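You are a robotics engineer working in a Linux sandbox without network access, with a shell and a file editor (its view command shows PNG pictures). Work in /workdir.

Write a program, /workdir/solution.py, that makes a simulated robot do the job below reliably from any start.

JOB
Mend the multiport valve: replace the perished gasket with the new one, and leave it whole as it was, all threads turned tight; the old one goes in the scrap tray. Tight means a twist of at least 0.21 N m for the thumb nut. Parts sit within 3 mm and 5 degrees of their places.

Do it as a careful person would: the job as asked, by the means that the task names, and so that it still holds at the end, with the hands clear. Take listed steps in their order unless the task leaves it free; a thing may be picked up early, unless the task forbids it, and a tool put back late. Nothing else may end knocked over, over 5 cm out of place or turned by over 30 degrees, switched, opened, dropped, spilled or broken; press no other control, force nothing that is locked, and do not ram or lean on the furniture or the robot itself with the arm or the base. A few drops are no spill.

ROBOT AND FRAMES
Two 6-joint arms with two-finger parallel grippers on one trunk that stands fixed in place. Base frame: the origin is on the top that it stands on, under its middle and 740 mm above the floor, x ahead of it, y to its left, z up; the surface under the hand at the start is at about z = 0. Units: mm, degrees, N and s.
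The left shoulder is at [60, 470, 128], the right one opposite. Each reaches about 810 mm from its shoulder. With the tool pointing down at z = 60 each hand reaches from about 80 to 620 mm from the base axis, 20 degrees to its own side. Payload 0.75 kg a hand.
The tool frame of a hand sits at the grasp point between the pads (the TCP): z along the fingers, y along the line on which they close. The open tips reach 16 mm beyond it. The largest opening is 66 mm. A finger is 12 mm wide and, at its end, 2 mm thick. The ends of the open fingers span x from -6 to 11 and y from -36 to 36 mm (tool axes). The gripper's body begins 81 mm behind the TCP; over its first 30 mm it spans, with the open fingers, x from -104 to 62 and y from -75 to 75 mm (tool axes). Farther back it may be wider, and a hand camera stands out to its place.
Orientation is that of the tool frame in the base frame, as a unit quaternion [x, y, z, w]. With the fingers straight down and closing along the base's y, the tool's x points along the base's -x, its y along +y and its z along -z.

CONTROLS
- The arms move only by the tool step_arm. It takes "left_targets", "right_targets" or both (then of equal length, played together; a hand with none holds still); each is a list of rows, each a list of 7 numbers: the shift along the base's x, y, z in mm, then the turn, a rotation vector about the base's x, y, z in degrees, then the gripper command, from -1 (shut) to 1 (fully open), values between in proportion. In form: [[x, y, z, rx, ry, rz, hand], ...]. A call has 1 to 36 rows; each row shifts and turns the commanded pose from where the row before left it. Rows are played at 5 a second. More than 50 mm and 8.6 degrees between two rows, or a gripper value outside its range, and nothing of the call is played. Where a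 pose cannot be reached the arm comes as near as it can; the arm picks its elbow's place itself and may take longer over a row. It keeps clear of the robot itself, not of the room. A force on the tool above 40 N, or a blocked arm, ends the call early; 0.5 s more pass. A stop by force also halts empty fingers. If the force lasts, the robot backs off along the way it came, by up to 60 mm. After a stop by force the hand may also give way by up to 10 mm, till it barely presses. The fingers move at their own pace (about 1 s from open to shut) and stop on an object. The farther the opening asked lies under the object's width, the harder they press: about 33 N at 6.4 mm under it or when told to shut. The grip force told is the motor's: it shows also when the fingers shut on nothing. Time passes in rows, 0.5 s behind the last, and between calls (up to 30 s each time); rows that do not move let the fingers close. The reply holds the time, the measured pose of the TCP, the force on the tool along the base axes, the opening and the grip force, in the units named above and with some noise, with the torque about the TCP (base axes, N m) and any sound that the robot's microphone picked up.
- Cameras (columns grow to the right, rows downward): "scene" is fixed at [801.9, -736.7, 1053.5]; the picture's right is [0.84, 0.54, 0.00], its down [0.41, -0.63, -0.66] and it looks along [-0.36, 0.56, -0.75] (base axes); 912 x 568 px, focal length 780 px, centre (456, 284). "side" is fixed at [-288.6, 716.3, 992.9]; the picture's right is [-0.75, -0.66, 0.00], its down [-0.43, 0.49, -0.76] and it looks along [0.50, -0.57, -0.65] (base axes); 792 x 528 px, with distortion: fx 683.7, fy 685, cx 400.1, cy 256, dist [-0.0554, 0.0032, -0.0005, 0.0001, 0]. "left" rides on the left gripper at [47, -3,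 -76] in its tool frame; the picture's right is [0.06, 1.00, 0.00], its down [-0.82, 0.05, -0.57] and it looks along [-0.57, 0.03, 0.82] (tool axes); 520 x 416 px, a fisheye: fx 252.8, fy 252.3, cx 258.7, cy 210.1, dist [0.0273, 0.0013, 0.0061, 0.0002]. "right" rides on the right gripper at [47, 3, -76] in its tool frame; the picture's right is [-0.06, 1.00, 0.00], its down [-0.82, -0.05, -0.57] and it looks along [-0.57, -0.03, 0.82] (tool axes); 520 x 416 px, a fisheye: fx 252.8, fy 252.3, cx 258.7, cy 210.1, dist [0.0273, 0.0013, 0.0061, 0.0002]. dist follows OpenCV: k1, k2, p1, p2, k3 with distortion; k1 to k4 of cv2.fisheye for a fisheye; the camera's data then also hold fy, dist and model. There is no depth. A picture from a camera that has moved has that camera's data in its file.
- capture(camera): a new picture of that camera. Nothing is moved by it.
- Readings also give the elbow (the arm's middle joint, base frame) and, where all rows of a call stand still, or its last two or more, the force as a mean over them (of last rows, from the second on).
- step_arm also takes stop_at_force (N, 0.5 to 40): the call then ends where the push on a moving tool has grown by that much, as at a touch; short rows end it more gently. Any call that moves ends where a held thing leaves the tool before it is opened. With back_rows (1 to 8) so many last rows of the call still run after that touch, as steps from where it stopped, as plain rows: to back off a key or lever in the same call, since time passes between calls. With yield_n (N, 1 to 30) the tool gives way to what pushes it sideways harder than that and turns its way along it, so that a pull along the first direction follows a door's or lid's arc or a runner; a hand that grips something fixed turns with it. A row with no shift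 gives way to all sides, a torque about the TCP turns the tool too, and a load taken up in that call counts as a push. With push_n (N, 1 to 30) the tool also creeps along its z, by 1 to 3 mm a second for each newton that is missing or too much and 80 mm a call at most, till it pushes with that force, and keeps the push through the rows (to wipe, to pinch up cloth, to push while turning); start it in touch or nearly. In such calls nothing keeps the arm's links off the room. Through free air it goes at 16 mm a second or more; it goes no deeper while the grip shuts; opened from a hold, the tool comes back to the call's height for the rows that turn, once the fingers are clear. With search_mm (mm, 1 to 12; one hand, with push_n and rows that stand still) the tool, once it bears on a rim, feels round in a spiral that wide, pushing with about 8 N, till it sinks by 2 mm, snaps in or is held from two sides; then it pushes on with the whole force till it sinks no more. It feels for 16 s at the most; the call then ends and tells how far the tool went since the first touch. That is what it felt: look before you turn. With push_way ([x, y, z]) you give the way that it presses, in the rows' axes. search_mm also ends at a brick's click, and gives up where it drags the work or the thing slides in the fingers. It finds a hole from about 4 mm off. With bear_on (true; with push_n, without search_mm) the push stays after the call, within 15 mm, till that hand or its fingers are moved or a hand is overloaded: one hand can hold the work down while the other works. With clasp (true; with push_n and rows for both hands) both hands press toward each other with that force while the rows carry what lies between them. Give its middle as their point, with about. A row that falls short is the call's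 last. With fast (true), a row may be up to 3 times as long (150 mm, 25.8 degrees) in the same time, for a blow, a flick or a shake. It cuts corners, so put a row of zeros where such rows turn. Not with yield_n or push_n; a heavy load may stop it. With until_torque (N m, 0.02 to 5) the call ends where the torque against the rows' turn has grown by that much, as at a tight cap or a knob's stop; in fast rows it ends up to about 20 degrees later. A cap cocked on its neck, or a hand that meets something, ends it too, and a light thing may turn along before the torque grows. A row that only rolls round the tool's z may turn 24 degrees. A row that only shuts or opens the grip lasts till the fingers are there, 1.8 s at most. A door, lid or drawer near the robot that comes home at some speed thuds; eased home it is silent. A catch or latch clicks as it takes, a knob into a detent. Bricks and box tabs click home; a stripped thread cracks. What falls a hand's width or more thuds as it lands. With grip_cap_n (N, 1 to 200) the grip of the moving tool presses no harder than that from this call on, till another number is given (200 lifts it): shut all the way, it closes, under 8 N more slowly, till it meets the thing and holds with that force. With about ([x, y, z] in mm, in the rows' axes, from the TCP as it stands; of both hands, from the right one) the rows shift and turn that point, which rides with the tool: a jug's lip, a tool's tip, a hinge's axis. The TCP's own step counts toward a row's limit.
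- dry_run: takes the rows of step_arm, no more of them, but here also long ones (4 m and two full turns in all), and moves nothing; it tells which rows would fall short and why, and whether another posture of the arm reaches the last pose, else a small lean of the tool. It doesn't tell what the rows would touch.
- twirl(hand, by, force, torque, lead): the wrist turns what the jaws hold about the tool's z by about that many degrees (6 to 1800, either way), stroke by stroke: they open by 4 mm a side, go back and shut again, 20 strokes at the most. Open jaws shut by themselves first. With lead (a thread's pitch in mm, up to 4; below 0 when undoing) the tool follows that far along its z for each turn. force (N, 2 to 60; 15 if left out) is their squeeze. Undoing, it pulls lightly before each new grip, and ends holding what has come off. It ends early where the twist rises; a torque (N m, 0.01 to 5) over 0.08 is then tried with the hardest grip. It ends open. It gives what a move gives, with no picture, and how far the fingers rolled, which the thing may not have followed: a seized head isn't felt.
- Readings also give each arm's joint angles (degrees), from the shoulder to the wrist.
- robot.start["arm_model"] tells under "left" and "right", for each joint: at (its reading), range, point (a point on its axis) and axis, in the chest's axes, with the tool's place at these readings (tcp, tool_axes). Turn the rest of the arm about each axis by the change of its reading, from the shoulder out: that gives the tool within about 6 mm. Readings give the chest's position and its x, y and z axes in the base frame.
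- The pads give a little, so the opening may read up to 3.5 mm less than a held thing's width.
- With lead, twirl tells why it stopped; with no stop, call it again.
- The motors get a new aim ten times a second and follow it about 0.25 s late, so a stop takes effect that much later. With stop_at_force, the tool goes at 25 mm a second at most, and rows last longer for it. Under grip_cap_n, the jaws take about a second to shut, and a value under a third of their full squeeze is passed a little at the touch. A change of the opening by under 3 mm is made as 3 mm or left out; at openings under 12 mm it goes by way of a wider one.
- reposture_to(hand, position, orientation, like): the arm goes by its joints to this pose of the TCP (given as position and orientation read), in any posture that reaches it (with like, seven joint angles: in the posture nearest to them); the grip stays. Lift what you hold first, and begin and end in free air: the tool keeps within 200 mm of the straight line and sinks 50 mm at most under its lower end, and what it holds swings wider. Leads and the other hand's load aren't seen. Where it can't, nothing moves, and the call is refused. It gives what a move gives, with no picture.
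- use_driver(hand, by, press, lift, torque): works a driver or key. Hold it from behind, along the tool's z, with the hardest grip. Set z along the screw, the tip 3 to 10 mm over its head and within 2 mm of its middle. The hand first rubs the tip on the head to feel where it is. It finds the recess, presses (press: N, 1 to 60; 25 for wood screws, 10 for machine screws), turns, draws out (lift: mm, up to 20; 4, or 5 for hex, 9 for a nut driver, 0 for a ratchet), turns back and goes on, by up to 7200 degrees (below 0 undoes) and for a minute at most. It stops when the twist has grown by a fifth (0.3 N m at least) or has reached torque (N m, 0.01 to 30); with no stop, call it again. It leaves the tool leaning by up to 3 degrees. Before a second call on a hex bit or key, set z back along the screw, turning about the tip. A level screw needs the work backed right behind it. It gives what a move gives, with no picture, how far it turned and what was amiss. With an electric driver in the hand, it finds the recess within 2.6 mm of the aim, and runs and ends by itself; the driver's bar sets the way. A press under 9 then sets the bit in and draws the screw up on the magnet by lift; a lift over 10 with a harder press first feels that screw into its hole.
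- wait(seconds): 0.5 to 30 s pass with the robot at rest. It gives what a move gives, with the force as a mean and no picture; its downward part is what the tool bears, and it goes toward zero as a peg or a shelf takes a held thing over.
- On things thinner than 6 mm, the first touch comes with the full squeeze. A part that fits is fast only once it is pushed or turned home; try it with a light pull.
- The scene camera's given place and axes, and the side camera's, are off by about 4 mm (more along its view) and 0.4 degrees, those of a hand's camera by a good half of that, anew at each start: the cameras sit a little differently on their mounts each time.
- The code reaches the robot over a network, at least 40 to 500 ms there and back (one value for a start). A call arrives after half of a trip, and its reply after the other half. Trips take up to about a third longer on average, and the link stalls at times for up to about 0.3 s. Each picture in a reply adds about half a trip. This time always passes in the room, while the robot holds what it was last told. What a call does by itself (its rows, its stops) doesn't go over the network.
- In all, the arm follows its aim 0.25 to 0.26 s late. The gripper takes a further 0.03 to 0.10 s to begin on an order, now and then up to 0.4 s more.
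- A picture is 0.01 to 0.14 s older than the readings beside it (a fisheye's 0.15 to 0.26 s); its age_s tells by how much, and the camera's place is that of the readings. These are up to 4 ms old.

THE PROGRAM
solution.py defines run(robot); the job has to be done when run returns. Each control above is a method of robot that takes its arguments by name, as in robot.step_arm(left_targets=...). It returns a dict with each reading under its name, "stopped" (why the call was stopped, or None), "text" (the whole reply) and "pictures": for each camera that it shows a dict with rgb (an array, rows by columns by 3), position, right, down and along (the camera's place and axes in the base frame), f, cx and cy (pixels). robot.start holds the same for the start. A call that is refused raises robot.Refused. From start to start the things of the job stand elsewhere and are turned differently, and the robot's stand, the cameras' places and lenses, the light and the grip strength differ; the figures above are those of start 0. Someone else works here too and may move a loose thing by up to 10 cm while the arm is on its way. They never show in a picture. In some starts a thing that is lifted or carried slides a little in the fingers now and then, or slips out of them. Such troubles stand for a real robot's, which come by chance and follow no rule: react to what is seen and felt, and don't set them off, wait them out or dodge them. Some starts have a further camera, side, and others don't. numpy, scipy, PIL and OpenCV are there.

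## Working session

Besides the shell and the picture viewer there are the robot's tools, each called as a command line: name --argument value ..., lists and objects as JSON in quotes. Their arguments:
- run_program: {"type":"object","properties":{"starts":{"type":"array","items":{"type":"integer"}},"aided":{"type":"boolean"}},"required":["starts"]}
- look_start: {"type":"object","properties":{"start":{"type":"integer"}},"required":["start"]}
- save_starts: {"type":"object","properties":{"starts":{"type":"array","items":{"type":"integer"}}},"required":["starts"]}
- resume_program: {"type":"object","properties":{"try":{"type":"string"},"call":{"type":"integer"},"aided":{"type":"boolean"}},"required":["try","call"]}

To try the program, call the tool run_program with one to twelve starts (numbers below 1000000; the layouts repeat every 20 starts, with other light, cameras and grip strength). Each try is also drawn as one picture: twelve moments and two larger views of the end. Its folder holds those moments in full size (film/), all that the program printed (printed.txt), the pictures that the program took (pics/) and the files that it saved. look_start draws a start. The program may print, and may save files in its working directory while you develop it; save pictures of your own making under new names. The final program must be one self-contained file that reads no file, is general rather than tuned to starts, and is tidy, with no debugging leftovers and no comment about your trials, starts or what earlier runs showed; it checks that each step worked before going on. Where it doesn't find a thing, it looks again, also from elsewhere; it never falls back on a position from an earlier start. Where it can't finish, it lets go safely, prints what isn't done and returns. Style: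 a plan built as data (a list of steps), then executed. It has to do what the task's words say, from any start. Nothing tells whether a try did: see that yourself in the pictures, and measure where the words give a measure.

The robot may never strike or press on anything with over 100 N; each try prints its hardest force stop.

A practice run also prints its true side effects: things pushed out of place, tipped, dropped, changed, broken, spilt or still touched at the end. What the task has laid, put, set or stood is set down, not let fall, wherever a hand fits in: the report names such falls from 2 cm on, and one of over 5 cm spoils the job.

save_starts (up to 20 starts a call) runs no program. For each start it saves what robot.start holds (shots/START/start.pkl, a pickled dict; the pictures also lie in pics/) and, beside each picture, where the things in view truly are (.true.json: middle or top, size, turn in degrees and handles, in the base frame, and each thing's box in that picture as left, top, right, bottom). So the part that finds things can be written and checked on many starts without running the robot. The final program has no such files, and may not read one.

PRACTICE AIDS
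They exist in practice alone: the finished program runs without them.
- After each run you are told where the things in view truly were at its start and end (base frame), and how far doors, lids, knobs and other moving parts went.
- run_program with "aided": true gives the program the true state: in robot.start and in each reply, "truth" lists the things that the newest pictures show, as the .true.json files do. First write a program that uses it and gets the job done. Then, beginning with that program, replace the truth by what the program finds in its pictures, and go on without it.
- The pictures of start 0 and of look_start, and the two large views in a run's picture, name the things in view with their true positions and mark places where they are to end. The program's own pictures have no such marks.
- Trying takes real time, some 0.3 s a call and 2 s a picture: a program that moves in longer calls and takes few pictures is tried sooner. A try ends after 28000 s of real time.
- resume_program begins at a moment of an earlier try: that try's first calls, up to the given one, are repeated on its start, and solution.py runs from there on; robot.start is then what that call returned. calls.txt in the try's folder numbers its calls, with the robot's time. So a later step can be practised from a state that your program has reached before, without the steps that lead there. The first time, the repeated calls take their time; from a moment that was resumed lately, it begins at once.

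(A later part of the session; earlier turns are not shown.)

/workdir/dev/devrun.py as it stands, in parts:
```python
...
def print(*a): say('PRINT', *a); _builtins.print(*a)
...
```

run_program --starts '[100,101,102,103,104,105,106,107,108,109,110,111]'

```text
start 100: the program ran to its end; ended at 1777 s after 694 calls; force stops 0; side effects: none; picture: runs/039_start100/film.png
truly, at the start (base frame, mm): new gasket middle [360.0, 193.0, 16.0], turned -106.0 degrees; valve cover middle [308.0, 0.0, 100.0], turned -90.0 degrees; thumb nut middle [374.0, 0.0, 104.0], turned -90.0 degrees; thumb nut middle [255.0, 76.0, 104.0], turned -90.0 degrees; thumb nut middle [254.0, -76.0, 104.0], turned -90.0 degrees; selector lever middle [264.0, 0.0, 139.0], turned -90.0 degrees; valve scrap top [392.0, -216.0, 4.0], turned -117.0 degrees; packing card middle [360.0, 193.0, 6.0], turned -116.0 degrees; scrap tray middle [392.0, -216.0, 16.0], turned -117.0 degrees; leaflet middle [622.0, 90.0, 133.0], turned -93.0 degrees
truly, at the end (base frame, mm): new gasket middle [289.0, -1.0, 73.0], turned -90.0 degrees; valve cover middle [308.0, -1.0, 100.0], turned -90.0 degrees; thumb nut middle [374.0, 0.0, 104.0], turned 80.0 degrees; thumb nut middle [255.0, 76.0, 104.0], turned 46.0 degrees; thumb nut middle [254.0, -76.0, 104.0], turned 33.0 degrees; selector lever middle [265.0, 0.0, 139.0], turned -91.0 degrees; perished gasket middle [390.0, -218.0, 8.0], turned -90.0 degrees; valve scrap top [393.0, -216.0, 4.0], turned -117.0 degrees; scrap tray middle [393.0, -216.0, 16.0], turned -117.0 degrees; packing card middle [360.0, 192.0, 6.0], turned -115.0 degrees
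The valve is whole again, with the new gasket in it; the old one is in the tray.

start 101: the program ran to its end; ended at 1254 s after 483 calls; force stops 0; side effects: none; picture: runs/039_start101/film.png
truly, at the start (base frame, mm): new gasket middle [211.0, 283.0, 16.0], turned -119.0 degrees; valve cover middle [158.0, 50.0, 100.0], turned -90.0 degrees; thumb nut middle [224.0, 50.0, 104.0], turned -90.0 degrees; thumb nut middle [105.0, 126.0, 104.0], turned -90.0 degrees; thumb nut middle [105.0, -26.0, 104.0], turned -90.0 degrees; selector lever middle [114.0, 50.0, 139.0], turned -90.0 degrees; valve scrap top [129.0, -236.0, 4.0], turned -128.0 degrees; packing card middle [211.0, 283.0, 6.0], turned -129.0 degrees; leaflet middle [465.0, 65.0, 133.0], turned -96.0 degrees; scrap tray middle [129.0, -236.0, 16.0], turned -128.0 degrees
truly, at the end (base frame, mm): new gasket middle [141.0, 49.0, 73.0], turned -90.0 degrees; valve rotor middle [374.0, 425.0, 46.0], turned 10.0 degrees; valve cover middle [491.0, 440.0, 25.0], turned 45.0 degrees; thumb nut middle [309.0, 177.0, 23.0], turned 100.0 degrees; thumb nut middle [326.0, 115.0, 23.0], turned -20.0 degrees; thumb nut middle [248.0, -116.0, 23.0], turned 127.0 degrees; selector lever middle [310.0, 423.0, 10.0], turned -101.0 degrees; perished gasket middle [132.0, -239.0, 8.0], turned -15.0 degrees; valve scrap top [132.0, -236.0, 4.0], turned -128.0 degrees; packing card middle [211.0, 283.0, 6.0], turned -130.0 degrees; scrap tray middle [132.0, -236.0, 16.0], turned -128.0 degrees
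fit_in rotor: stopped in row 9 (left hand): the held thing left the tool; the commanded pose is now the measured one
fit_in rotor: the rotor does not stay in sight
fit_in rotor: the rotor does not stay in sight
fit_in rotor: the rotor does not stay in sight
fit_in rotor: the rotor does not stay in sight
Not done: fit_in rotor; fit_in cover; fit_in nut 1; screw nut 1; fit_in nut 2; screw nut 2; fit_in nut 3; screw nut 3; align rotor; fit_in lever; align lever; clear_hands

start 102: the program ran to its end; ended at 550 s after 178 calls; force stops 0; side effects: none; picture: runs/039_start102/film.png
truly, at the start (base frame, mm): new gasket middle [142.0, 255.0, 16.0], turned -100.0 degrees; valve cover middle [158.0, 0.0, 100.0], turned -90.0 degrees; thumb nut middle [224.0, 0.0, 104.0], turned -90.0 degrees; thumb nut middle [105.0, 76.0, 104.0], turned -90.0 degrees; thumb nut middle [104.0, -76.0, 104.0], turned -90.0 degrees; selector lever middle [114.0, 0.0, 139.0], turned -90.0 degrees; valve scrap top [131.0, -189.0, 4.0], turned -88.0 degrees; leaflet middle [496.0, -25.0, 133.0], turned -87.0 degrees; scrap tray middle [131.0, -189.0, 16.0], turned -88.0 degrees; packing card middle [142.0, 255.0, 6.0], turned -110.0 degrees
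truly, at the end (base frame, mm): new gasket middle [142.0, 255.0, 16.0], turned -100.0 degrees; valve rotor middle [140.0, 0.0, 110.0], turned -90.0 degrees; valve cover middle [158.0, 0.0, 100.0], turned -90.0 degrees; thumb nut middle [236.0, 156.0, 23.0], turned 58.0 degrees; thumb nut middle [-65.0, 48.0, 14.0], turned -45.0 degrees; thumb nut middle [104.0, -76.0, 104.0], turned -90.0 degrees; selector lever middle [351.0, 290.0, 9.0], turned 45.0 degrees; valve scrap top [131.0, -189.0, 4.0], turned -88.0 degrees; packing card middle [142.0, 255.0, 6.0], turned -110.0 degrees; scrap tray middle [131.0, -189.0, 16.0], turned -88.0 degrees
park nut 2: no grasp takes the nut 2 to its place
park nut 2: no grasp takes the nut 2 to its place
park nut 2: no grasp takes the nut 2 to its place
park nut 2: no grasp takes the nut 2 to its place
park nut 2: no grasp takes the nut 2 to its place
Not done: park nut 2; unscrew nut 3; park nut 3; park cover; park rotor; scrap old gasket; fit_in new gasket; fit_in rotor; fit_in cover; fit_in nut 1; screw nut 1; fit_in nut 2; screw nut 2; fit_in nut 3; screw nut 3; align rotor; fit_in lever; align lever; clear_hands

start 103: the program ran to its end; ended at 1849 s after 748 calls; force stops 0; side effects: none; picture: runs/039_start103/film.png
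truly, at the start (base frame, mm): new gasket middle [348.0, 163.0, 16.0], turned -47.0 degrees; valve cover middle [258.0, 0.0, 100.0], turned -90.0 degrees; thumb nut middle [324.0, 0.0, 104.0], turned -90.0 degrees; thumb nut middle [205.0, 76.0, 104.0], turned -90.0 degrees; thumb nut middle [204.0, -76.0, 104.0], turned -90.0 degrees; selector lever middle [214.0, 0.0, 139.0], turned -90.0 degrees; valve scrap top [236.0, -319.0, 4.0], turned -56.0 degrees; packing card middle [348.0, 163.0, 6.0], turned -57.0 degrees; scrap tray middle [236.0, -319.0, 16.0], turned -56.0 degrees; leaflet middle [596.0, -19.0, 133.0], turned -83.0 degrees
truly, at the end (base frame, mm): new gasket middle [240.0, 0.0, 73.0], turned -18.0 degrees; valve rotor middle [240.0, 0.0, 110.0], turned -90.0 degrees; valve cover middle [258.0, 0.0, 100.0], turned -91.0 degrees; thumb nut middle [324.0, 0.0, 104.0], turned 174.0 degrees; thumb nut middle [205.0, 76.0, 104.0], turned 21.0 degrees; thumb nut middle [204.0, -76.0, 104.0], turned -55.0 degrees; selector lever middle [214.0, 0.0, 139.0], turned -90.0 degrees; perished gasket middle [234.0, -320.0, 8.0], turned -90.0 degrees; valve scrap top [237.0, -317.0, 4.0], turned -56.0 degrees; scrap tray middle [237.0, -317.0, 16.0], turned -56.0 degrees; packing card middle [348.0, 163.0, 6.0], turned -57.0 degrees
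The valve is whole again, with the new gasket in it; the old one is in the tray.

start 104: the program ran to its end; ended at 1854 s after 698 calls; force stops 0; side effects: none; picture: runs/039_start104/film.png
truly, at the start (base frame, mm): new gasket middle [188.0, 271.0, 16.0], turned -81.0 degrees; valve cover middle [208.0, 0.0, 100.0], turned -90.0 degrees; thumb nut middle [274.0, 0.0, 104.0], turned -90.0 degrees; thumb nut middle [155.0, 76.0, 104.0], turned -90.0 degrees; thumb nut middle [155.0, -76.0, 104.0], turned -90.0 degrees; selector lever middle [164.0, 0.0, 139.0], turned -90.0 degrees; valve scrap top [169.0, -233.0, 4.0], turned -129.0 degrees; leaflet middle [516.0, 87.0, 133.0], turned -108.0 degrees; packing card middle [188.0, 271.0, 6.0], turned -91.0 degrees; scrap tray middle [169.0, -233.0, 16.0], turned -129.0 degrees
truly, at the end (base frame, mm): new gasket middle [190.0, 0.0, 73.0], turned -90.0 degrees; valve rotor middle [190.0, 0.0, 110.0], turned -90.0 degrees; valve cover middle [208.0, 0.0, 100.0], turned -90.0 degrees; thumb nut middle [274.0, 0.0, 104.0], turned 28.0 degrees; thumb nut middle [155.0, 76.0, 104.0], turned 81.0 degrees; thumb nut middle [155.0, -76.0, 104.0], turned 18.0 degrees; selector lever middle [164.0, -1.0, 139.0], turned -89.0 degrees; perished gasket middle [169.0, -232.0, 8.0], turned -105.0 degrees; valve scrap top [171.0, -230.0, 4.0], turned -129.0 degrees; packing card middle [187.0, 270.0, 6.0], turned -91.0 degrees; scrap tray middle [171.0, -230.0, 16.0], turned -129.0 degrees
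The valve is whole again, with the new gasket in it; the old one is in the tray.

start 105: the program ran to its end; ended at 1886 s after 733 calls; force stops 0; side effects: none; picture: runs/039_start105/film.png
truly, at the start (base frame, mm): new gasket middle [173.0, 269.0, 16.0], turned -66.0 degrees; valve cover middle [158.0, 50.0, 100.0], turned -90.0 degrees; thumb nut middle [224.0, 50.0, 104.0], turned -90.0 degrees; thumb nut middle [105.0, 126.0, 104.0], turned -90.0 degrees; thumb nut middle [105.0, -26.0, 104.0], turned -90.0 degrees; selector lever middle [114.0, 50.0, 139.0], turned -90.0 degrees; valve scrap top [176.0, -177.0, 4.0], turned -101.0 degrees; packing card middle [173.0, 269.0, 6.0], turned -76.0 degrees; leaflet middle [466.0, 21.0, 133.0], turned -88.0 degrees; scrap tray middle [176.0, -177.0, 16.0], turned -101.0 degrees
truly, at the end (base frame, mm): new gasket middle [140.0, 51.0, 73.0], turned -90.0 degrees; valve cover middle [158.0, 49.0, 100.0], turned -90.0 degrees; thumb nut middle [224.0, 50.0, 104.0], turned 16.0 degrees; thumb nut middle [104.0, 126.0, 104.0], turned -86.0 degrees; thumb nut middle [104.0, -26.0, 104.0], turned 14.0 degrees; selector lever middle [115.0, 50.0, 139.0], turned -91.0 degrees; perished gasket middle [175.0, -178.0, 8.0], turned -29.0 degrees; valve scrap top [176.0, -177.0, 4.0], turned -101.0 degrees; packing card middle [174.0, 269.0, 6.0], turned -76.0 degrees; scrap tray middle [176.0, -177.0, 16.0], turned -101.0 degrees
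park cover: stopped in row 23 (left hand): the held thing left the tool; the commanded pose is now the measured one
The valve is whole again, with the new gasket in it; the old one is in the tray.

start 106: the program ran to its end; ended at 1758 s after 703 calls; force stops 0; side effects: none; picture: runs/039_start106/film.png
truly, at the start (base frame, mm): new gasket middle [330.0, 341.0, 16.0], turned -100.0 degrees; valve cover middle [258.0, 50.0, 100.0], turned -90.0 degrees; thumb nut middle [324.0, 50.0, 104.0], turned -90.0 degrees; thumb nut middle [205.0, 126.0, 104.0], turned -90.0 degrees; thumb nut middle [204.0, -26.0, 104.0], turned -90.0 degrees; selector lever middle [215.0, 50.0, 139.0], turned -90.0 degrees; valve scrap top [200.0, -208.0, 4.0], turned -123.0 degrees; scrap tray middle [200.0, -208.0, 16.0], turned -123.0 degrees; leaflet middle [572.0, -4.0, 133.0], turned -91.0 degrees; packing card middle [330.0, 341.0, 6.0], turned -110.0 degrees
truly, at the end (base frame, mm): new gasket middle [240.0, 50.0, 73.0], turned -90.0 degrees; valve cover middle [258.0, 50.0, 100.0], turned -90.0 degrees; thumb nut middle [324.0, 50.0, 104.0], turned 7.0 degrees; thumb nut middle [205.0, 126.0, 104.0], turned -152.0 degrees; thumb nut middle [204.0, -26.0, 104.0], turned 7.0 degrees; selector lever middle [215.0, 50.0, 139.0], turned -90.0 degrees; perished gasket middle [200.0, -210.0, 8.0], turned -60.0 degrees; valve scrap top [201.0, -207.0, 4.0], turned -123.0 degrees; packing card middle [330.0, 341.0, 6.0], turned -110.0 degrees; scrap tray middle [201.0, -207.0, 16.0], turned -123.0 degrees
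The valve is whole again, with the new gasket in it; the old one is in the tray.

start 107: the program ran to its end; ended at 1803 s after 662 calls; force stops 0; side effects: none; picture: runs/039_start107/film.png
truly, at the start (base frame, mm): new gasket middle [352.0, 239.0, 16.0], turned -65.0 degrees; valve cover middle [308.0, 0.0, 100.0], turned -90.0 degrees; thumb nut middle [374.0, 0.0, 104.0], turned -90.0 degrees; thumb nut middle [255.0, 76.0, 104.0], turned -90.0 degrees; thumb nut middle [254.0, -76.0, 104.0], turned -90.0 degrees; selector lever middle [264.0, 0.0, 139.0], turned -90.0 degrees; valve scrap top [303.0, -261.0, 4.0], turned -80.0 degrees; scrap tray middle [303.0, -261.0, 16.0], turned -80.0 degrees; packing card middle [352.0, 239.0, 6.0], turned -75.0 degrees; leaflet middle [603.0, 103.0, 133.0], turned -83.0 degrees
truly, at the end (base frame, mm): new gasket middle [289.0, 0.0, 73.0], turned -90.0 degrees; valve rotor middle [290.0, 0.0, 110.0], turned -90.0 degrees; valve cover middle [307.0, 0.0, 100.0], turned -90.0 degrees; thumb nut middle [374.0, 0.0, 104.0], turned 86.0 degrees; thumb nut middle [255.0, 76.0, 104.0], turned 10.0 degrees; thumb nut middle [254.0, -76.0, 104.0], turned 6.0 degrees; selector lever middle [264.0, -1.0, 139.0], turned -89.0 degrees; perished gasket middle [303.0, -262.0, 8.0], turned -90.0 degrees; valve scrap top [305.0, -259.0, 4.0], turned -80.0 degrees; scrap tray middle [305.0, -259.0, 16.0], turned -80.0 degrees; packing card middle [351.0, 239.0, 6.0], turned -75.0 degrees
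The valve is whole again, with the new gasket in it; the old one is in the tray.

start 108: the program ran to its end; ended at 1949 s after 703 calls; force stops 0; side effects: none; picture: runs/039_start108/film.png
truly, at the start (base frame, mm): new gasket middle [182.0, 247.0, 16.0], turned -64.0 degrees; valve cover middle [158.0, 50.0, 100.0], turned -90.0 degrees; thumb nut middle [224.0, 50.0, 104.0], turned -90.0 degrees; thumb nut middle [105.0, 126.0, 104.0], turned -90.0 degrees; thumb nut middle [105.0, -26.0, 104.0], turned -90.0 degrees; selector lever middle [114.0, 50.0, 139.0], turned -90.0 degrees; valve scrap top [209.0, -268.0, 4.0], turned -115.0 degrees; leaflet middle [444.0, 165.0, 133.0], turned -93.0 degrees; packing card middle [182.0, 247.0, 6.0], turned -74.0 degrees; scrap tray middle [209.0, -268.0, 16.0], turned -115.0 degrees
truly, at the end (base frame, mm): new gasket middle [140.0, 50.0, 73.0], turned -90.0 degrees; valve cover middle [158.0, 51.0, 100.0], turned -90.0 degrees; thumb nut middle [224.0, 50.0, 104.0], turned 135.0 degrees; thumb nut middle [105.0, 126.0, 104.0], turned 49.0 degrees; thumb nut middle [105.0, -26.0, 104.0], turned -115.0 degrees; selector lever middle [114.0, 51.0, 139.0], turned -91.0 degrees; perished gasket middle [211.0, -268.0, 8.0], turned -45.0 degrees; valve scrap top [210.0, -267.0, 4.0], turned -115.0 degrees; scrap tray middle [210.0, -267.0, 16.0], turned -115.0 degrees; packing card middle [182.0, 246.0, 6.0], turned -74.0 degrees; leaflet middle [444.0, 165.0, 133.0], turned -93.0 degrees
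The valve is whole again, with the new gasket in it; the old one is in the tray.

start 109: the program ran to its end; ended at 1915 s after 711 calls; force stops 0; side effects: none; picture: runs/039_start109/film.png
truly, at the start (base frame, mm): new gasket middle [209.0, 221.0, 16.0], turned -93.0 degrees; valve cover middle [158.0, 50.0, 100.0], turned -90.0 degrees; thumb nut middle [224.0, 50.0, 104.0], turned -90.0 degrees; thumb nut middle [105.0, 126.0, 104.0], turned -90.0 degrees; thumb nut middle [105.0, -26.0, 104.0], turned -90.0 degrees; selector lever middle [114.0, 50.0, 139.0], turned -90.0 degrees; valve scrap top [167.0, -203.0, 4.0], turned -62.0 degrees; packing card middle [209.0, 221.0, 6.0], turned -103.0 degrees; leaflet middle [474.0, 114.0, 133.0], turned -75.0 degrees; scrap tray middle [167.0, -203.0, 16.0], turned -62.0 degrees
truly, at the end (base frame, mm): new gasket middle [139.0, 50.0, 73.0], turned -90.0 degrees; valve cover middle [158.0, 50.0, 100.0], turned -90.0 degrees; thumb nut middle [224.0, 50.0, 104.0], turned 38.0 degrees; thumb nut middle [104.0, 126.0, 104.0], turned -32.0 degrees; thumb nut middle [104.0, -26.0, 104.0], turned 74.0 degrees; selector lever middle [114.0, 50.0, 139.0], turned -90.0 degrees; perished gasket middle [167.0, -203.0, 8.0], turned -30.0 degrees; valve scrap top [167.0, -203.0, 4.0], turned -62.0 degrees; packing card middle [209.0, 220.0, 6.0], turned -103.0 degrees; scrap tray middle [167.0, -203.0, 16.0], turned -62.0 degrees
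The valve is whole again, with the new gasket in it; the old one is in the tray.

start 110: the program ran to its end; ended at 1766 s after 679 calls; force stops 0; side effects: none; picture: runs/039_start110/film.png
truly, at the start (base frame, mm): new gasket middle [248.0, 274.0, 16.0], turned -75.0 degrees; valve cover middle [308.0, 0.0, 100.0], turned -90.0 degrees; thumb nut middle [374.0, 0.0, 104.0], turned -90.0 degrees; thumb nut middle [255.0, 76.0, 104.0], turned -90.0 degrees; thumb nut middle [254.0, -76.0, 104.0], turned -90.0 degrees; selector lever middle [264.0, 0.0, 139.0], turned -90.0 degrees; valve scrap top [287.0, -323.0, 4.0], turned -84.0 degrees; packing card middle [248.0, 274.0, 6.0], turned -85.0 degrees; scrap tray middle [287.0, -323.0, 16.0], turned -84.0 degrees; leaflet middle [596.0, -3.0, 133.0], turned -94.0 degrees
truly, at the end (base frame, mm): new gasket middle [291.0, 0.0, 73.0], turned -90.0 degrees; valve rotor middle [290.0, -1.0, 110.0], turned -90.0 degrees; valve cover middle [308.0, -1.0, 100.0], turned -90.0 degrees; thumb nut middle [374.0, 0.0, 104.0], turned 87.0 degrees; thumb nut middle [255.0, 76.0, 104.0], turned 3.0 degrees; thumb nut middle [254.0, -76.0, 104.0], turned -7.0 degrees; selector lever middle [264.0, -1.0, 139.0], turned -90.0 degrees; perished gasket middle [285.0, -325.0, 8.0], turned -90.0 degrees; valve scrap top [287.0, -323.0, 4.0], turned -84.0 degrees; scrap tray middle [287.0, -323.0, 16.0], turned -84.0 degrees; packing card middle [248.0, 274.0, 6.0], turned -85.0 degrees
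fit_in cover: the fingers missed the cover
The valve is whole again, with the new gasket in it; the old one is in the tray.

start 111: the program ran to its end; ended at 1837 s after 652 calls; force stops 0; side effects: none; picture: runs/039_start111/film.png
truly, at the start (base frame, mm): new gasket middle [277.0, 148.0, 16.0], turned -50.0 degrees; valve cover middle [308.0, -50.0, 100.0], turned -90.0 degrees; thumb nut middle [374.0, -50.0, 104.0], turned -90.0 degrees; thumb nut middle [255.0, 26.0, 104.0], turned -90.0 degrees; thumb nut middle [254.0, -126.0, 104.0], turned -90.0 degrees; selector lever middle [264.0, -50.0, 139.0], turned -90.0 degrees; valve scrap top [407.0, -218.0, 4.0], turned -58.0 degrees; packing card middle [277.0, 148.0, 6.0], turned -60.0 degrees; scrap tray middle [407.0, -218.0, 16.0], turned -58.0 degrees; leaflet middle [642.0, 0.0, 133.0], turned -93.0 degrees
truly, at the end (base frame, mm): new gasket middle [290.0, -51.0, 73.0], turned -18.0 degrees; valve rotor middle [290.0, -51.0, 110.0], turned -90.0 degrees; valve cover middle [308.0, -50.0, 100.0], turned -90.0 degrees; thumb nut middle [374.0, -50.0, 104.0], turned 164.0 degrees; thumb nut middle [255.0, 26.0, 104.0], turned 3.0 degrees; thumb nut middle [254.0, -126.0, 104.0], turned 0.0 degrees; selector lever middle [264.0, -51.0, 139.0], turned -89.0 degrees; perished gasket middle [406.0, -219.0, 8.0], turned -90.0 degrees; valve scrap top [408.0, -217.0, 4.0], turned -58.0 degrees; scrap tray middle [408.0, -217.0, 16.0], turned -58.0 degrees; packing card middle [277.0, 148.0, 6.0], turned -60.0 degrees
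The valve is whole again, with the new gasket in it; the old one is in the tray.
```

```bash
cd /workdir; ls runs/039_start102 runs/039_start102/pics | head -60; tail -40 runs/039_start102/calls.txt | cut -c1-200
```

```text
runs/039_start102:
calls.txt
film
film.png
pics
printed.txt
solution.py

runs/039_start102/pics:
000_left.json
000_left.png
000_right.json
000_right.png
000_scene.json
000_scene.png
000_side.json
000_side.png
002_left.json
002_left.png
005_right.json
005_right.png
006_scene.json
006_scene.png
009_left.json
009_left.png
011_left.json
011_left.png
014_left.json
014_left.png
016_left.json
016_left.png
019_left.json
019_left.png
021_left.json
021_left.png
025_right.json
025_right.png
028_right.json
028_right.png
030_right.json
030_right.png
033_right.json
033_right.png
035_right.json
035_right.png
038_right.json
038_right.png
042_left.json
042_left.png
053_left.json
053_left.png
056_left.json
056_left.png
067_left.json
067_left.png
070_left.json
070_left.png
121_left.json
121_left.png
128_left.json
139 400.1 s step_arm
140 405.0 s step_arm
141 409.2 s step_arm
142 413.2 s step_arm
143 417.4 s step_arm
144 421.4 s step_arm
145 425.7 s step_arm
146 429.7 s step_arm
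147 433.7 s step_arm
148 438.5 s step_arm
149 442.7 s step_arm
150 447.6 s step_arm
151 451.8 s step_arm
152 456.8 s step_arm
153 460.6 s step_arm
154 465.4 s step_arm
155 469.6 s step_arm
156 470.4 s step_arm
157 473.4 s step_arm
158 474.2 s step_arm
159 476.6 s step_arm
160 478.4 s step_arm
161 478.5 s capture
162 482.2 s step_arm
163 482.3 s capture
164 489.6 s step_arm
165 489.7 s capture
166 496.8 s step_arm
167 496.8 s capture
168 509.6 s step_arm
169 510.4 s step_arm
170 519.3 s step_arm
171 520.1 s step_arm
172 527.9 s step_arm
173 528.7 s step_arm
174 538.0 s step_arm
175 538.8 s step_arm
176 545.5 s step_arm
177 546.3 s step_arm
178 550.2 s step_arm
```

View /workdir/runs/039_start102/film.png

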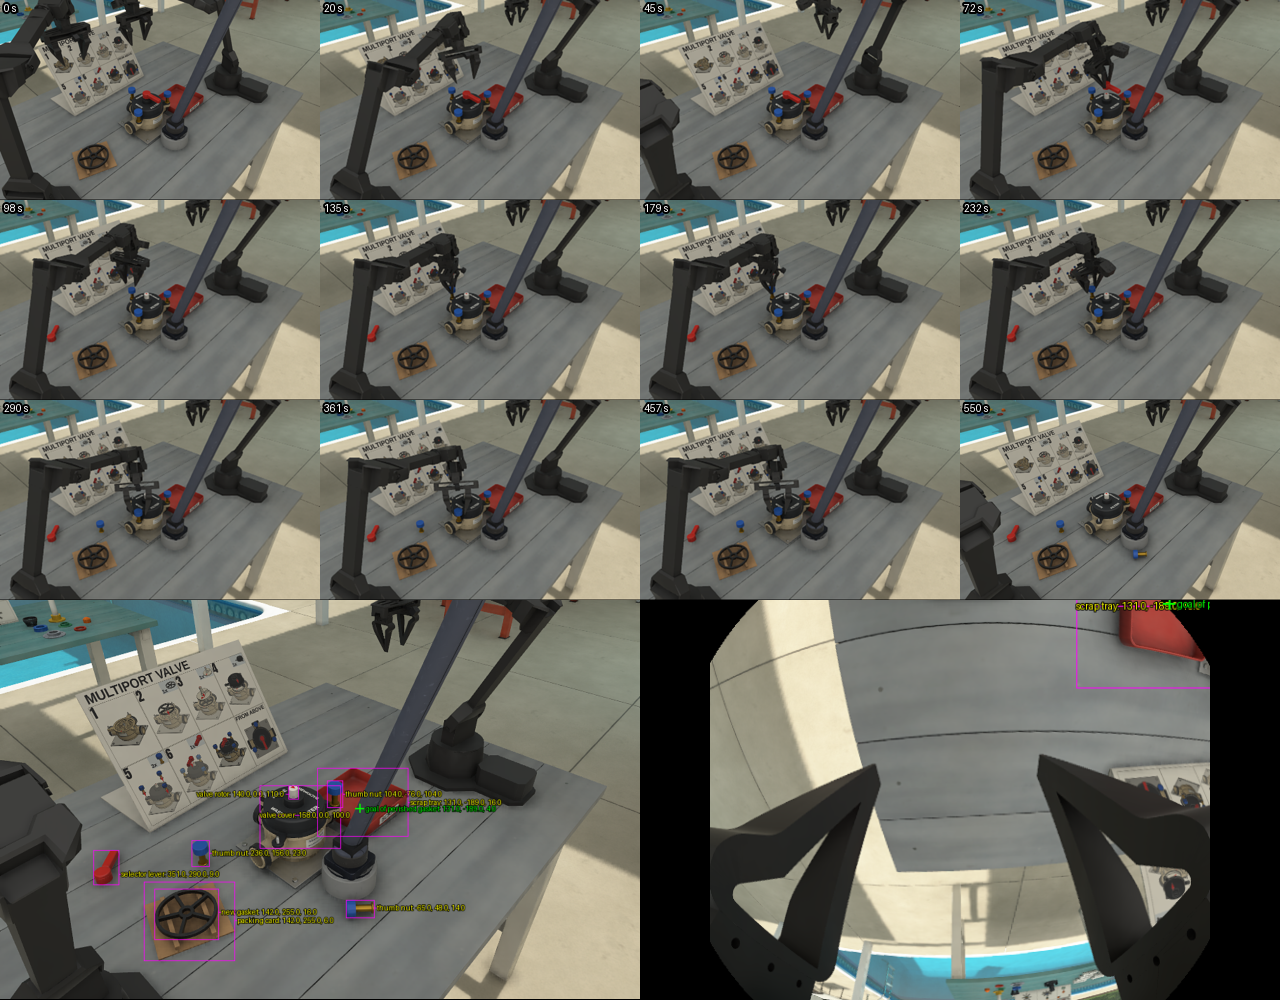

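```bash
cd /workdir; ls runs/039_start102/pics | grep png | tail -12; python3 - <<'EOF'
import cv2,glob,numpy as np
fs=sorted(glob.glob('runs/039_start102/pics/1[2-6]*_left.png'))
print(fs)
ims=[cv2.imread(f) for f in fs][-6:]
while len(ims)%3: ims.append(np.zeros_like(ims[0]))
cv2.imwrite('pics/v.png',np.vstack([np.hstack(ims[i:i+3]) for i in range(0,len(ims),3)]))
EOF
ls runs/039_start102/film; sed -n 125,140p runs/039_start102/calls.txt
```

```text
056_left.png
067_left.png
070_left.png
121_left.png
128_left.png
130_left.png
140_left.png
142_left.png
200_left.png
203_left.png
205_left.png
207_left.png
['runs/039_start102/pics/121_left.png', 'runs/039_start102/pics/128_left.png', 'runs/039_start102/pics/130_left.png', 'runs/039_start102/pics/140_left.png', 'runs/039_start102/pics/142_left.png']
00_0s.png
01_20s.png
02_45s.png
03_72s.png
04_98s.png
05_135s.png
06_179s.png
07_232s.png
08_290s.png
09_361s.png
10_457s.png
11_550s.png
125 337.9 s step_arm
126 342.9 s step_arm
127 347.1 s step_arm
128 351.9 s step_arm
129 356.1 s step_arm
130 361.0 s step_arm
131 365.2 s step_arm
132 370.1 s step_arm
133 374.1 s step_arm
134 378.2 s step_arm
135 382.4 s step_arm
136 387.3 s step_arm
137 391.3 s step_arm
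138 396.2 s step_arm
139 400.1 s step_arm
140 405.0 s step_arm
```

View /workdir/pics/v.png

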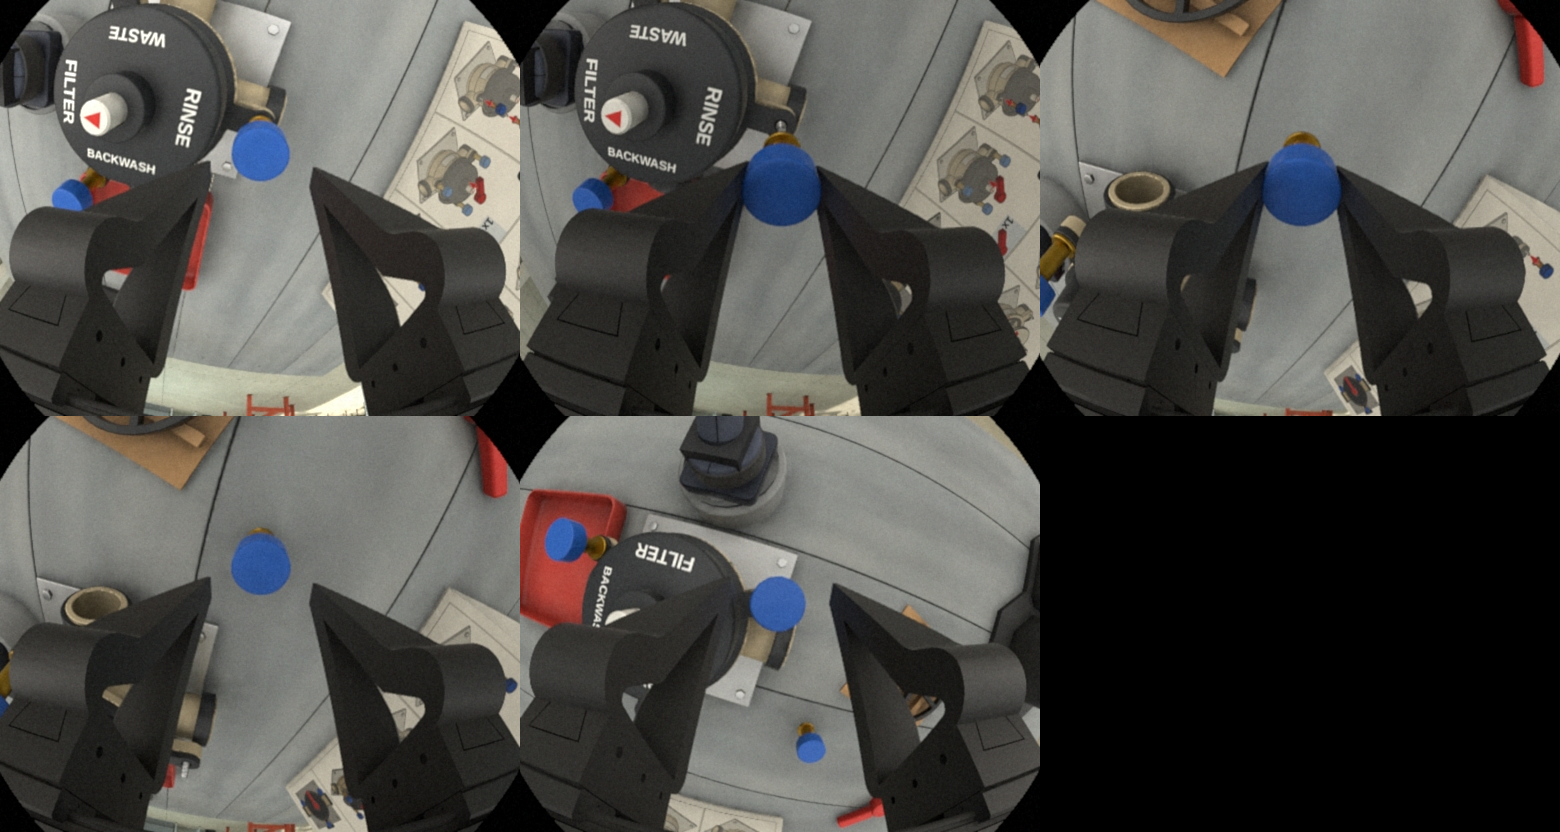

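```bash
cd /workdir; python3 - <<'EOF'
import cv2,glob,numpy as np
fs=sorted(glob.glob('runs/039_start102/pics/2*_left.png'))
ims=[cv2.imread(f) for f in fs][-6:]
cv2.imwrite('pics/v.png',np.vstack([np.hstack(ims[i:i+2]) for i in range(0,len(ims),2)]))
EOF
cd dev; for r in 026_start1 038_start3; do echo == $r; grep -n "spot nut\|PRINT\|==== step" ../runs/$r/say.txt | head -14 | cut -c1-200; done
```

```text
== 026_start1
1:==== step 0 survey () #0 t=0 real 0 cpu 0
22:==== step 1 park ('lever',) #30 t=48 real 47 cpu 8
38:==== step 2 unscrew ('nut 1',) #51 t=80 real 72 cpu 9
56:==== step 3 park ('nut 1',) #90 t=244 real 173 cpu 10
70:==== step 4 unscrew ('nut 2',) #110 t=277 real 194 cpu 13
116:==== step 5 park ('nut 2',) #159 t=459 real 298 cpu 14
130:==== step 6 unscrew ('nut 3',) #179 t=486 real 314 cpu 15
175:PRINT unscrew nut 3: the fingers have lost nut 3
176:==== step 7 park ('nut 3',) #228 t=667 real 418 cpu 17
181:#232 t=674 spot nut 3 [117.7 -26.2   8.7] y-122 t80 23 0.74 0.52 true [107, -42, 14] y64 t91 err [-1.4 -3.4 -1.4]
182:PRINT park nut 3: no grasp takes the nut 3 to its place
183:PRINT park nut 3: no grasp takes the nut 3 to its place
184:PRINT park nut 3: no grasp takes the nut 3 to its place
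185:PRINT park nut 3: no grasp takes the nut 3 to its place
== 038_start3
1:==== step 0 survey () #0 t=0 real 0 cpu 1
23:==== step 1 park ('lever',) #30 t=68 real 92 cpu 17
31:PRINT park lever: injected
53:==== step 2 unscrew ('nut 1',) #74 t=144 real 171 cpu 24
71:==== step 3 park ('nut 1',) #113 t=311 real 288 cpu 27
86:==== step 4 unscrew ('nut 2',) #135 t=348 real 322 cpu 31
104:==== step 5 park ('nut 2',) #174 t=514 real 446 cpu 33
109:#178 t=520 spot nut 2 [123.3  39.7  46.2] y180 t180 38 0.94 0.42 true [118, 35, 23] y-105 t180 err [5.2 4.6 0.2]
110:PRINT park nut 2: no grasp takes the nut 2 to its place
111:PRINT park nut 2: no grasp takes the nut 2 to its place
112:PRINT park nut 2: no grasp takes the nut 2 to its place
113:PRINT park nut 2: no grasp takes the nut 2 to its place
114:PRINT park nut 2: no grasp takes the nut 2 to its place
115:PRINT Not done from step 5
```

View /workdir/pics/v.png

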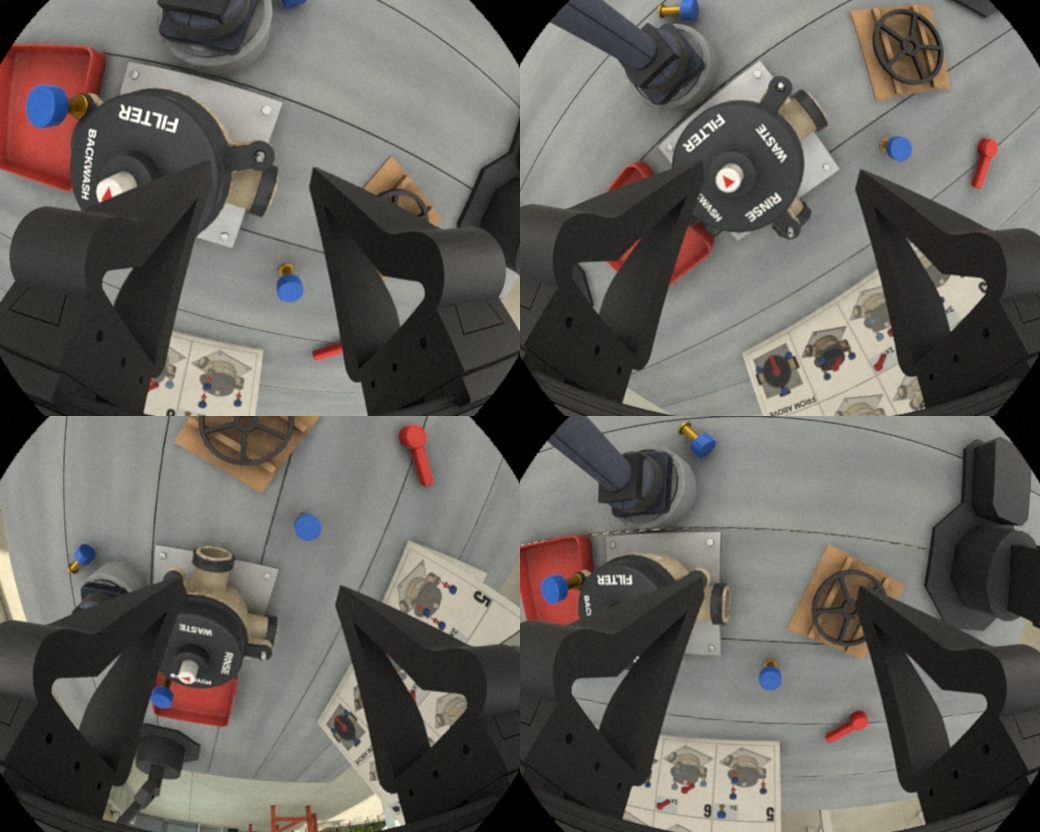

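```bash
cd /workdir; sed -n 164,180p runs/026_start1/say.txt | cut -c1-190; echo; sed -n 96,108p runs/038_start3/say.txt | cut -c1-190; grep -l "thud\|heard" runs/03*/say.txt | head -3; grep -h "heard" runs/03[07]*/say.txt | sed 's/.*heard/heard/' | cut -c1-80 | sort | uniq -c | sort -rn | head
```

```text
#215 t=623    swing shut yaw 398 turns 4.82 tq -0.14 off [-3.3 -4.6  5.9 -0.7  0.7 -0. ] gap 25.50 F [-2.0, 0.7, -6.2] 
#216 t=627    swing open yaw 290 turns 4.82 tq -0.03 off [ 0.5 -0.1  0.1  0.  -0.1  0. ] gap 42.30 F [3.1, 8.5, -0.4] 
#217 t=630    swing shut yaw 398 turns 5.12 tq -0.08 off [-3.2 -4.3  5.5 -0.6  0.7 -0. ] gap 25.50 F [-1.5, -1.7, -4.5] 
#218 t=634    swing open yaw 290 turns 5.12 tq -0.05 off [-0.2 -0.1 -0.   0.  -0.1  0. ] gap 41.60 F [3.5, 7.8, -1.1] 
#219 t=638    swing shut yaw 398 turns 5.42 tq -0.14 off [-3.2 -4.3  5.2 -0.7  0.6 -0. ] gap 25.90 F [-1.8, 0.4, -4.3] 
#220 t=642    swing open yaw 290 turns 5.42 tq -0.05 off [ 0.   0.1  0.1 -0.1  0.   0. ] gap 41.60 F [2.4, 8.2, -0.3] 
#221 t=646    swing shut yaw 398 turns 5.72 tq -0.08 off [-3.2 -4.7  5.5 -0.7  0.6 -0. ] gap 25.50 F [-0.6, 0.8, -3.4] 
#222 t=650    swing open yaw 290 turns 5.72 tq -0.03 off [ 0.6 -0.   0.8  0.1 -0.1  0. ] gap 41.60 F [2.2, 7.9, -1.3] 
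#223 t=654    swing shut yaw 399 turns 6.02 tq -0.02 off [-3.3 -3.4  2.6 -1.   0.2 -0. ] gap 25.50 F [-1.3, -3.0, -2.9] 
#224 t=658    swing open yaw 290 turns 6.02 tq -0.02 off [-0.2  0.3 -0.2 -0.   0.1  0. ] gap 42.30 F [1.9, 8.0, 0.0] 
#225 t=663    swing shut yaw 400 turns 6.33 tq 0.01 off [ 0.2  0.2  2.9  0.1  0.  -0. ] gap 0.00 F [-3.5, -10.7, -1.2] 
PRINT unscrew nut 3: the fingers have lost nut 3
==== step 7 park ('nut 3',) #228 t=667 real 418 cpu 17
wide nut 3 0.00 0.00
#230 t=671 look right arm [-1.4 -0.3  1.7  0.1  0.1  0. ] cover:124/0.76 rotor:11/0.80 new gasket:75/0.75 nut 3:0/0.00 tray:33/0.51 body:172/0.79
       nut 3 moved [-0.1  0.   0.2  0.  -0.  -0. ] at [100.7 -27.8  82.4] y0 t0.1 true [107, -42, 14] y64 t91 err [-6.4 14.2 91.4]
#232 t=674 look right arm [ 0.4  2.  -0.9 -0.1  0.2 -0.3] cover:153/0.86 rotor:16/0.69 nut 1:30/0.81 nut 2:31/0.79 tray:66/0.52 body:214/0.89

#154 t=437    swing shut yaw 460 turns 3.66 tq -0.04 off [ 0.1 -0.2 -0.3 -0.3 -0.1 -0. ] gap 27.20 F [-2.0, 7.5, -1.2] 
#156 t=447    swing open yaw 130 turns 3.66 tq -0.00 off [-2.1  1.  -1.   0.4  0.   0. ] gap 42.20 F [0.0, 0.1, -1.8] 
#159 t=458    swing shut yaw 460 turns 4.58 tq -0.01 off [-0.  -0.2 -1.1  0.1  0.4 -0. ] gap 27.50 F [-1.5, 6.1, -7.7] 
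#161 t=469    swing open yaw 130 turns 4.58 tq -0.01 off [ 0.6  1.4  4.9 -0.4 -0.2  0. ] gap 42.20 F [-1.0, 5.1, -1.4] 
#165 t=482    swing shut yaw 460 turns 5.49 tq -0.03 off [-0.1  0.   0.7  0.1 -0.1  0. ] gap 27.50 F [-0.7, 2.6, -6.4] 
#167 t=492    swing open yaw 130 turns 5.49 tq -0.01 off [ 1.3  3.  -2.9  0.7  0.2  0. ] gap 41.60 F [1.0, -1.5, -2.7] 
#170 t=504    swing shut yaw 460 turns 6.41 tq 0.01 off [-1.9  2.7 -3.9  0.7  0.3 -0. ] gap 27.20 F [3.0, -5.5, -0.9] 
#172 t=510    swing open yaw 295 turns 6.41 tq -0.00 off [ 0.3 -1.3  2.8 -1.2 -0.1  0. ] gap 42.20 F [-2.8, 7.1, -1.2] 
==== step 5 park ('nut 2',) #174 t=514 real 446 cpu 33
wide nut 2 0.01 2/0.01
#176 t=516 look left arm [-0.3  0.1 -0.1  0.   0.1  0. ] cover:130/0.90 rotor:33/0.85 new gasket:282/0.97 nut 1:31/0.90 nut 2:2/0.01 body:129/0.77
       nut 2 moved [ 0.1 -0.3  0.  -0.  -0.   0. ] at [210.3  80.   87. ] y-0 t0.0 true [118, 35, 23] y-105 t180 err [92.3 45.  87. ]
#178 t=520 look left arm [ 0.   0.1 -0.1 -0.  -0.  -0. ] cover:188/0.90 rotor:30/1.00 new gasket:211/0.94 nut 1:33/0.99 nut 3:40/0.88 body:199/0.90
runs/030_start1/say.txt
runs/030_start10/say.txt
runs/030_start12/say.txt
     24 heard: pop'] 
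     15 heard: snap'] 
      3 heard: snap', "stopped in row 3 (right hand): the force on the tool changed by a
      3 heard: snap', "stopped in row 2 (left hand): the force on the tool changed by as
      1 heard: thud', 'stopped in row 34 (left hand): the held thing left the tool; the 
      1 heard: snap', "stopped in row 1 (right hand): the force on the tool changed by a
```

```bash
cd /workdir; cat dev/calls.py
```

```text
import sys, pickle, numpy as np
np.set_printoptions(suppress=True, precision=1, linewidth=200)
run, a, b = sys.argv[1], int(sys.argv[2]), int(sys.argv[3])
start, log = pickle.load(open(f'/workdir/runs/{run}/log.pkl','rb'))
st = pickle.load(open(f'/workdir/runs/{run}/state.pkl','rb'))
base = st['end']['call'] - len(log)
for k in range(a, b + 1):
    name, kw, r = log[k - 1 - base]
    if name == 'capture': print(k, 'capture'); continue
    side = 'left' if 'left_targets' in kw else 'right'
    rows = np.array(kw.get(side + '_targets', [[0]*7]))
    print(k, f"t={r['time_s']}", side[0], len(rows), 'sum', rows[:, :6].sum(0), 'g', round(rows[-1, 6] * 33 + 33), {x: v for x, v in kw.items() if 'targets' not in x}, 'pos', r[side + '_position'], 'F', r[side + '_force'], 'gap', r[side + '_finger_gap'], r[side+'_finger_force'], r.get('heard', ''), r['stopped'] or '')
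```

```bash
cd /workdir; ls runs/039_start101/pics | grep png | tail -40 | tr '\n' ' '; python3 - <<'EOF'
import cv2,glob,numpy as np
fs=sorted(glob.glob('runs/039_start101/pics/*.png'))
fs=fs[-49:]
print(len(fs))
EOF
tail -75 runs/039_start101/calls.txt | awk '{printf "%s:%s:%s ", $1,$2,substr($4,1,1)}'; echo; grep -h "^.*screwed" runs/03[07]*/say.txt | awk '{print $4}' | sort -n | awk '{a[NR]=$1} END{print NR, a[1],a[int(NR*.05)],a[int(NR/2)],a[int(NR*.95)],a[NR]}'
```

```text
446_left.png 448_left.png 450_left.png 452_left.png 454_left.png 457_left.png 459_left.png 461_left.png 463_left.png 465_left.png 470_left.png 472_left.png 474_left.png 476_left.png 478_left.png 480_left.png 483_left.png 485_left.png 487_left.png 489_left.png 494_left.png 496_left.png 498_left.png 500_left.png 502_left.png 504_left.png 506_left.png 508_left.png 511_left.png 513_left.png 518_left.png 520_left.png 522_left.png 524_left.png 526_left.png 528_left.png 530_left.png 532_left.png 534_left.png 536_left.png 49
409:1090.4:s 410:1090.7:c 411:1093.0:s 412:1094.2:s 413:1097.0:s 414:1100.1:s 415:1100.4:c 416:1106.0:s 417:1106.2:c 418:1109.9:s 419:1110.2:c 420:1115.2:s 421:1115.5:c 422:1119.4:s 423:1119.7:c 424:1125.1:s 425:1125.4:c 426:1129.5:s 427:1129.8:c 428:1134.7:s 429:1134.9:c 430:1138.5:s 431:1138.9:c 432:1143.9:s 433:1144.2:c 434:1145.5:s 435:1146.7:s 436:1149.5:s 437:1152.7:s 438:1153.0:c 439:1158.2:s 440:1158.5:c 441:1162.2:s 442:1162.5:c 443:1167.3:s 444:1167.6:c 445:1171.2:s 446:1171.5:c 447:1176.3:s 448:1176.6:c 449:1180.3:s 450:1180.6:c 451:1185.7:s 452:1186.0:c 453:1189.7:s 454:1190.0:c 455:1194.7:s 456:1195.0:c 457:1196.4:s 458:1197.6:s 459:1200.4:s 460:1203.6:s 461:1203.9:c 462:1208.8:s 463:1209.1:c 464:1212.8:s 465:1213.1:c 466:1218.0:s 467:1218.3:c 468:1221.9:s 469:1222.2:c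 470:1226.7:s 471:1227.1:c 472:1230.8:s 473:1231.1:c 474:1236.4:s 475:1236.8:c 476:1240.3:s 477:1240.6:c 478:1245.5:s 479:1245.9:c 480:1247.1:s 481:1248.3:s 482:1251.2:s 483:1253.6:s 
66 -0.98 -0.45 -0.12 -0.07 -0.04
```

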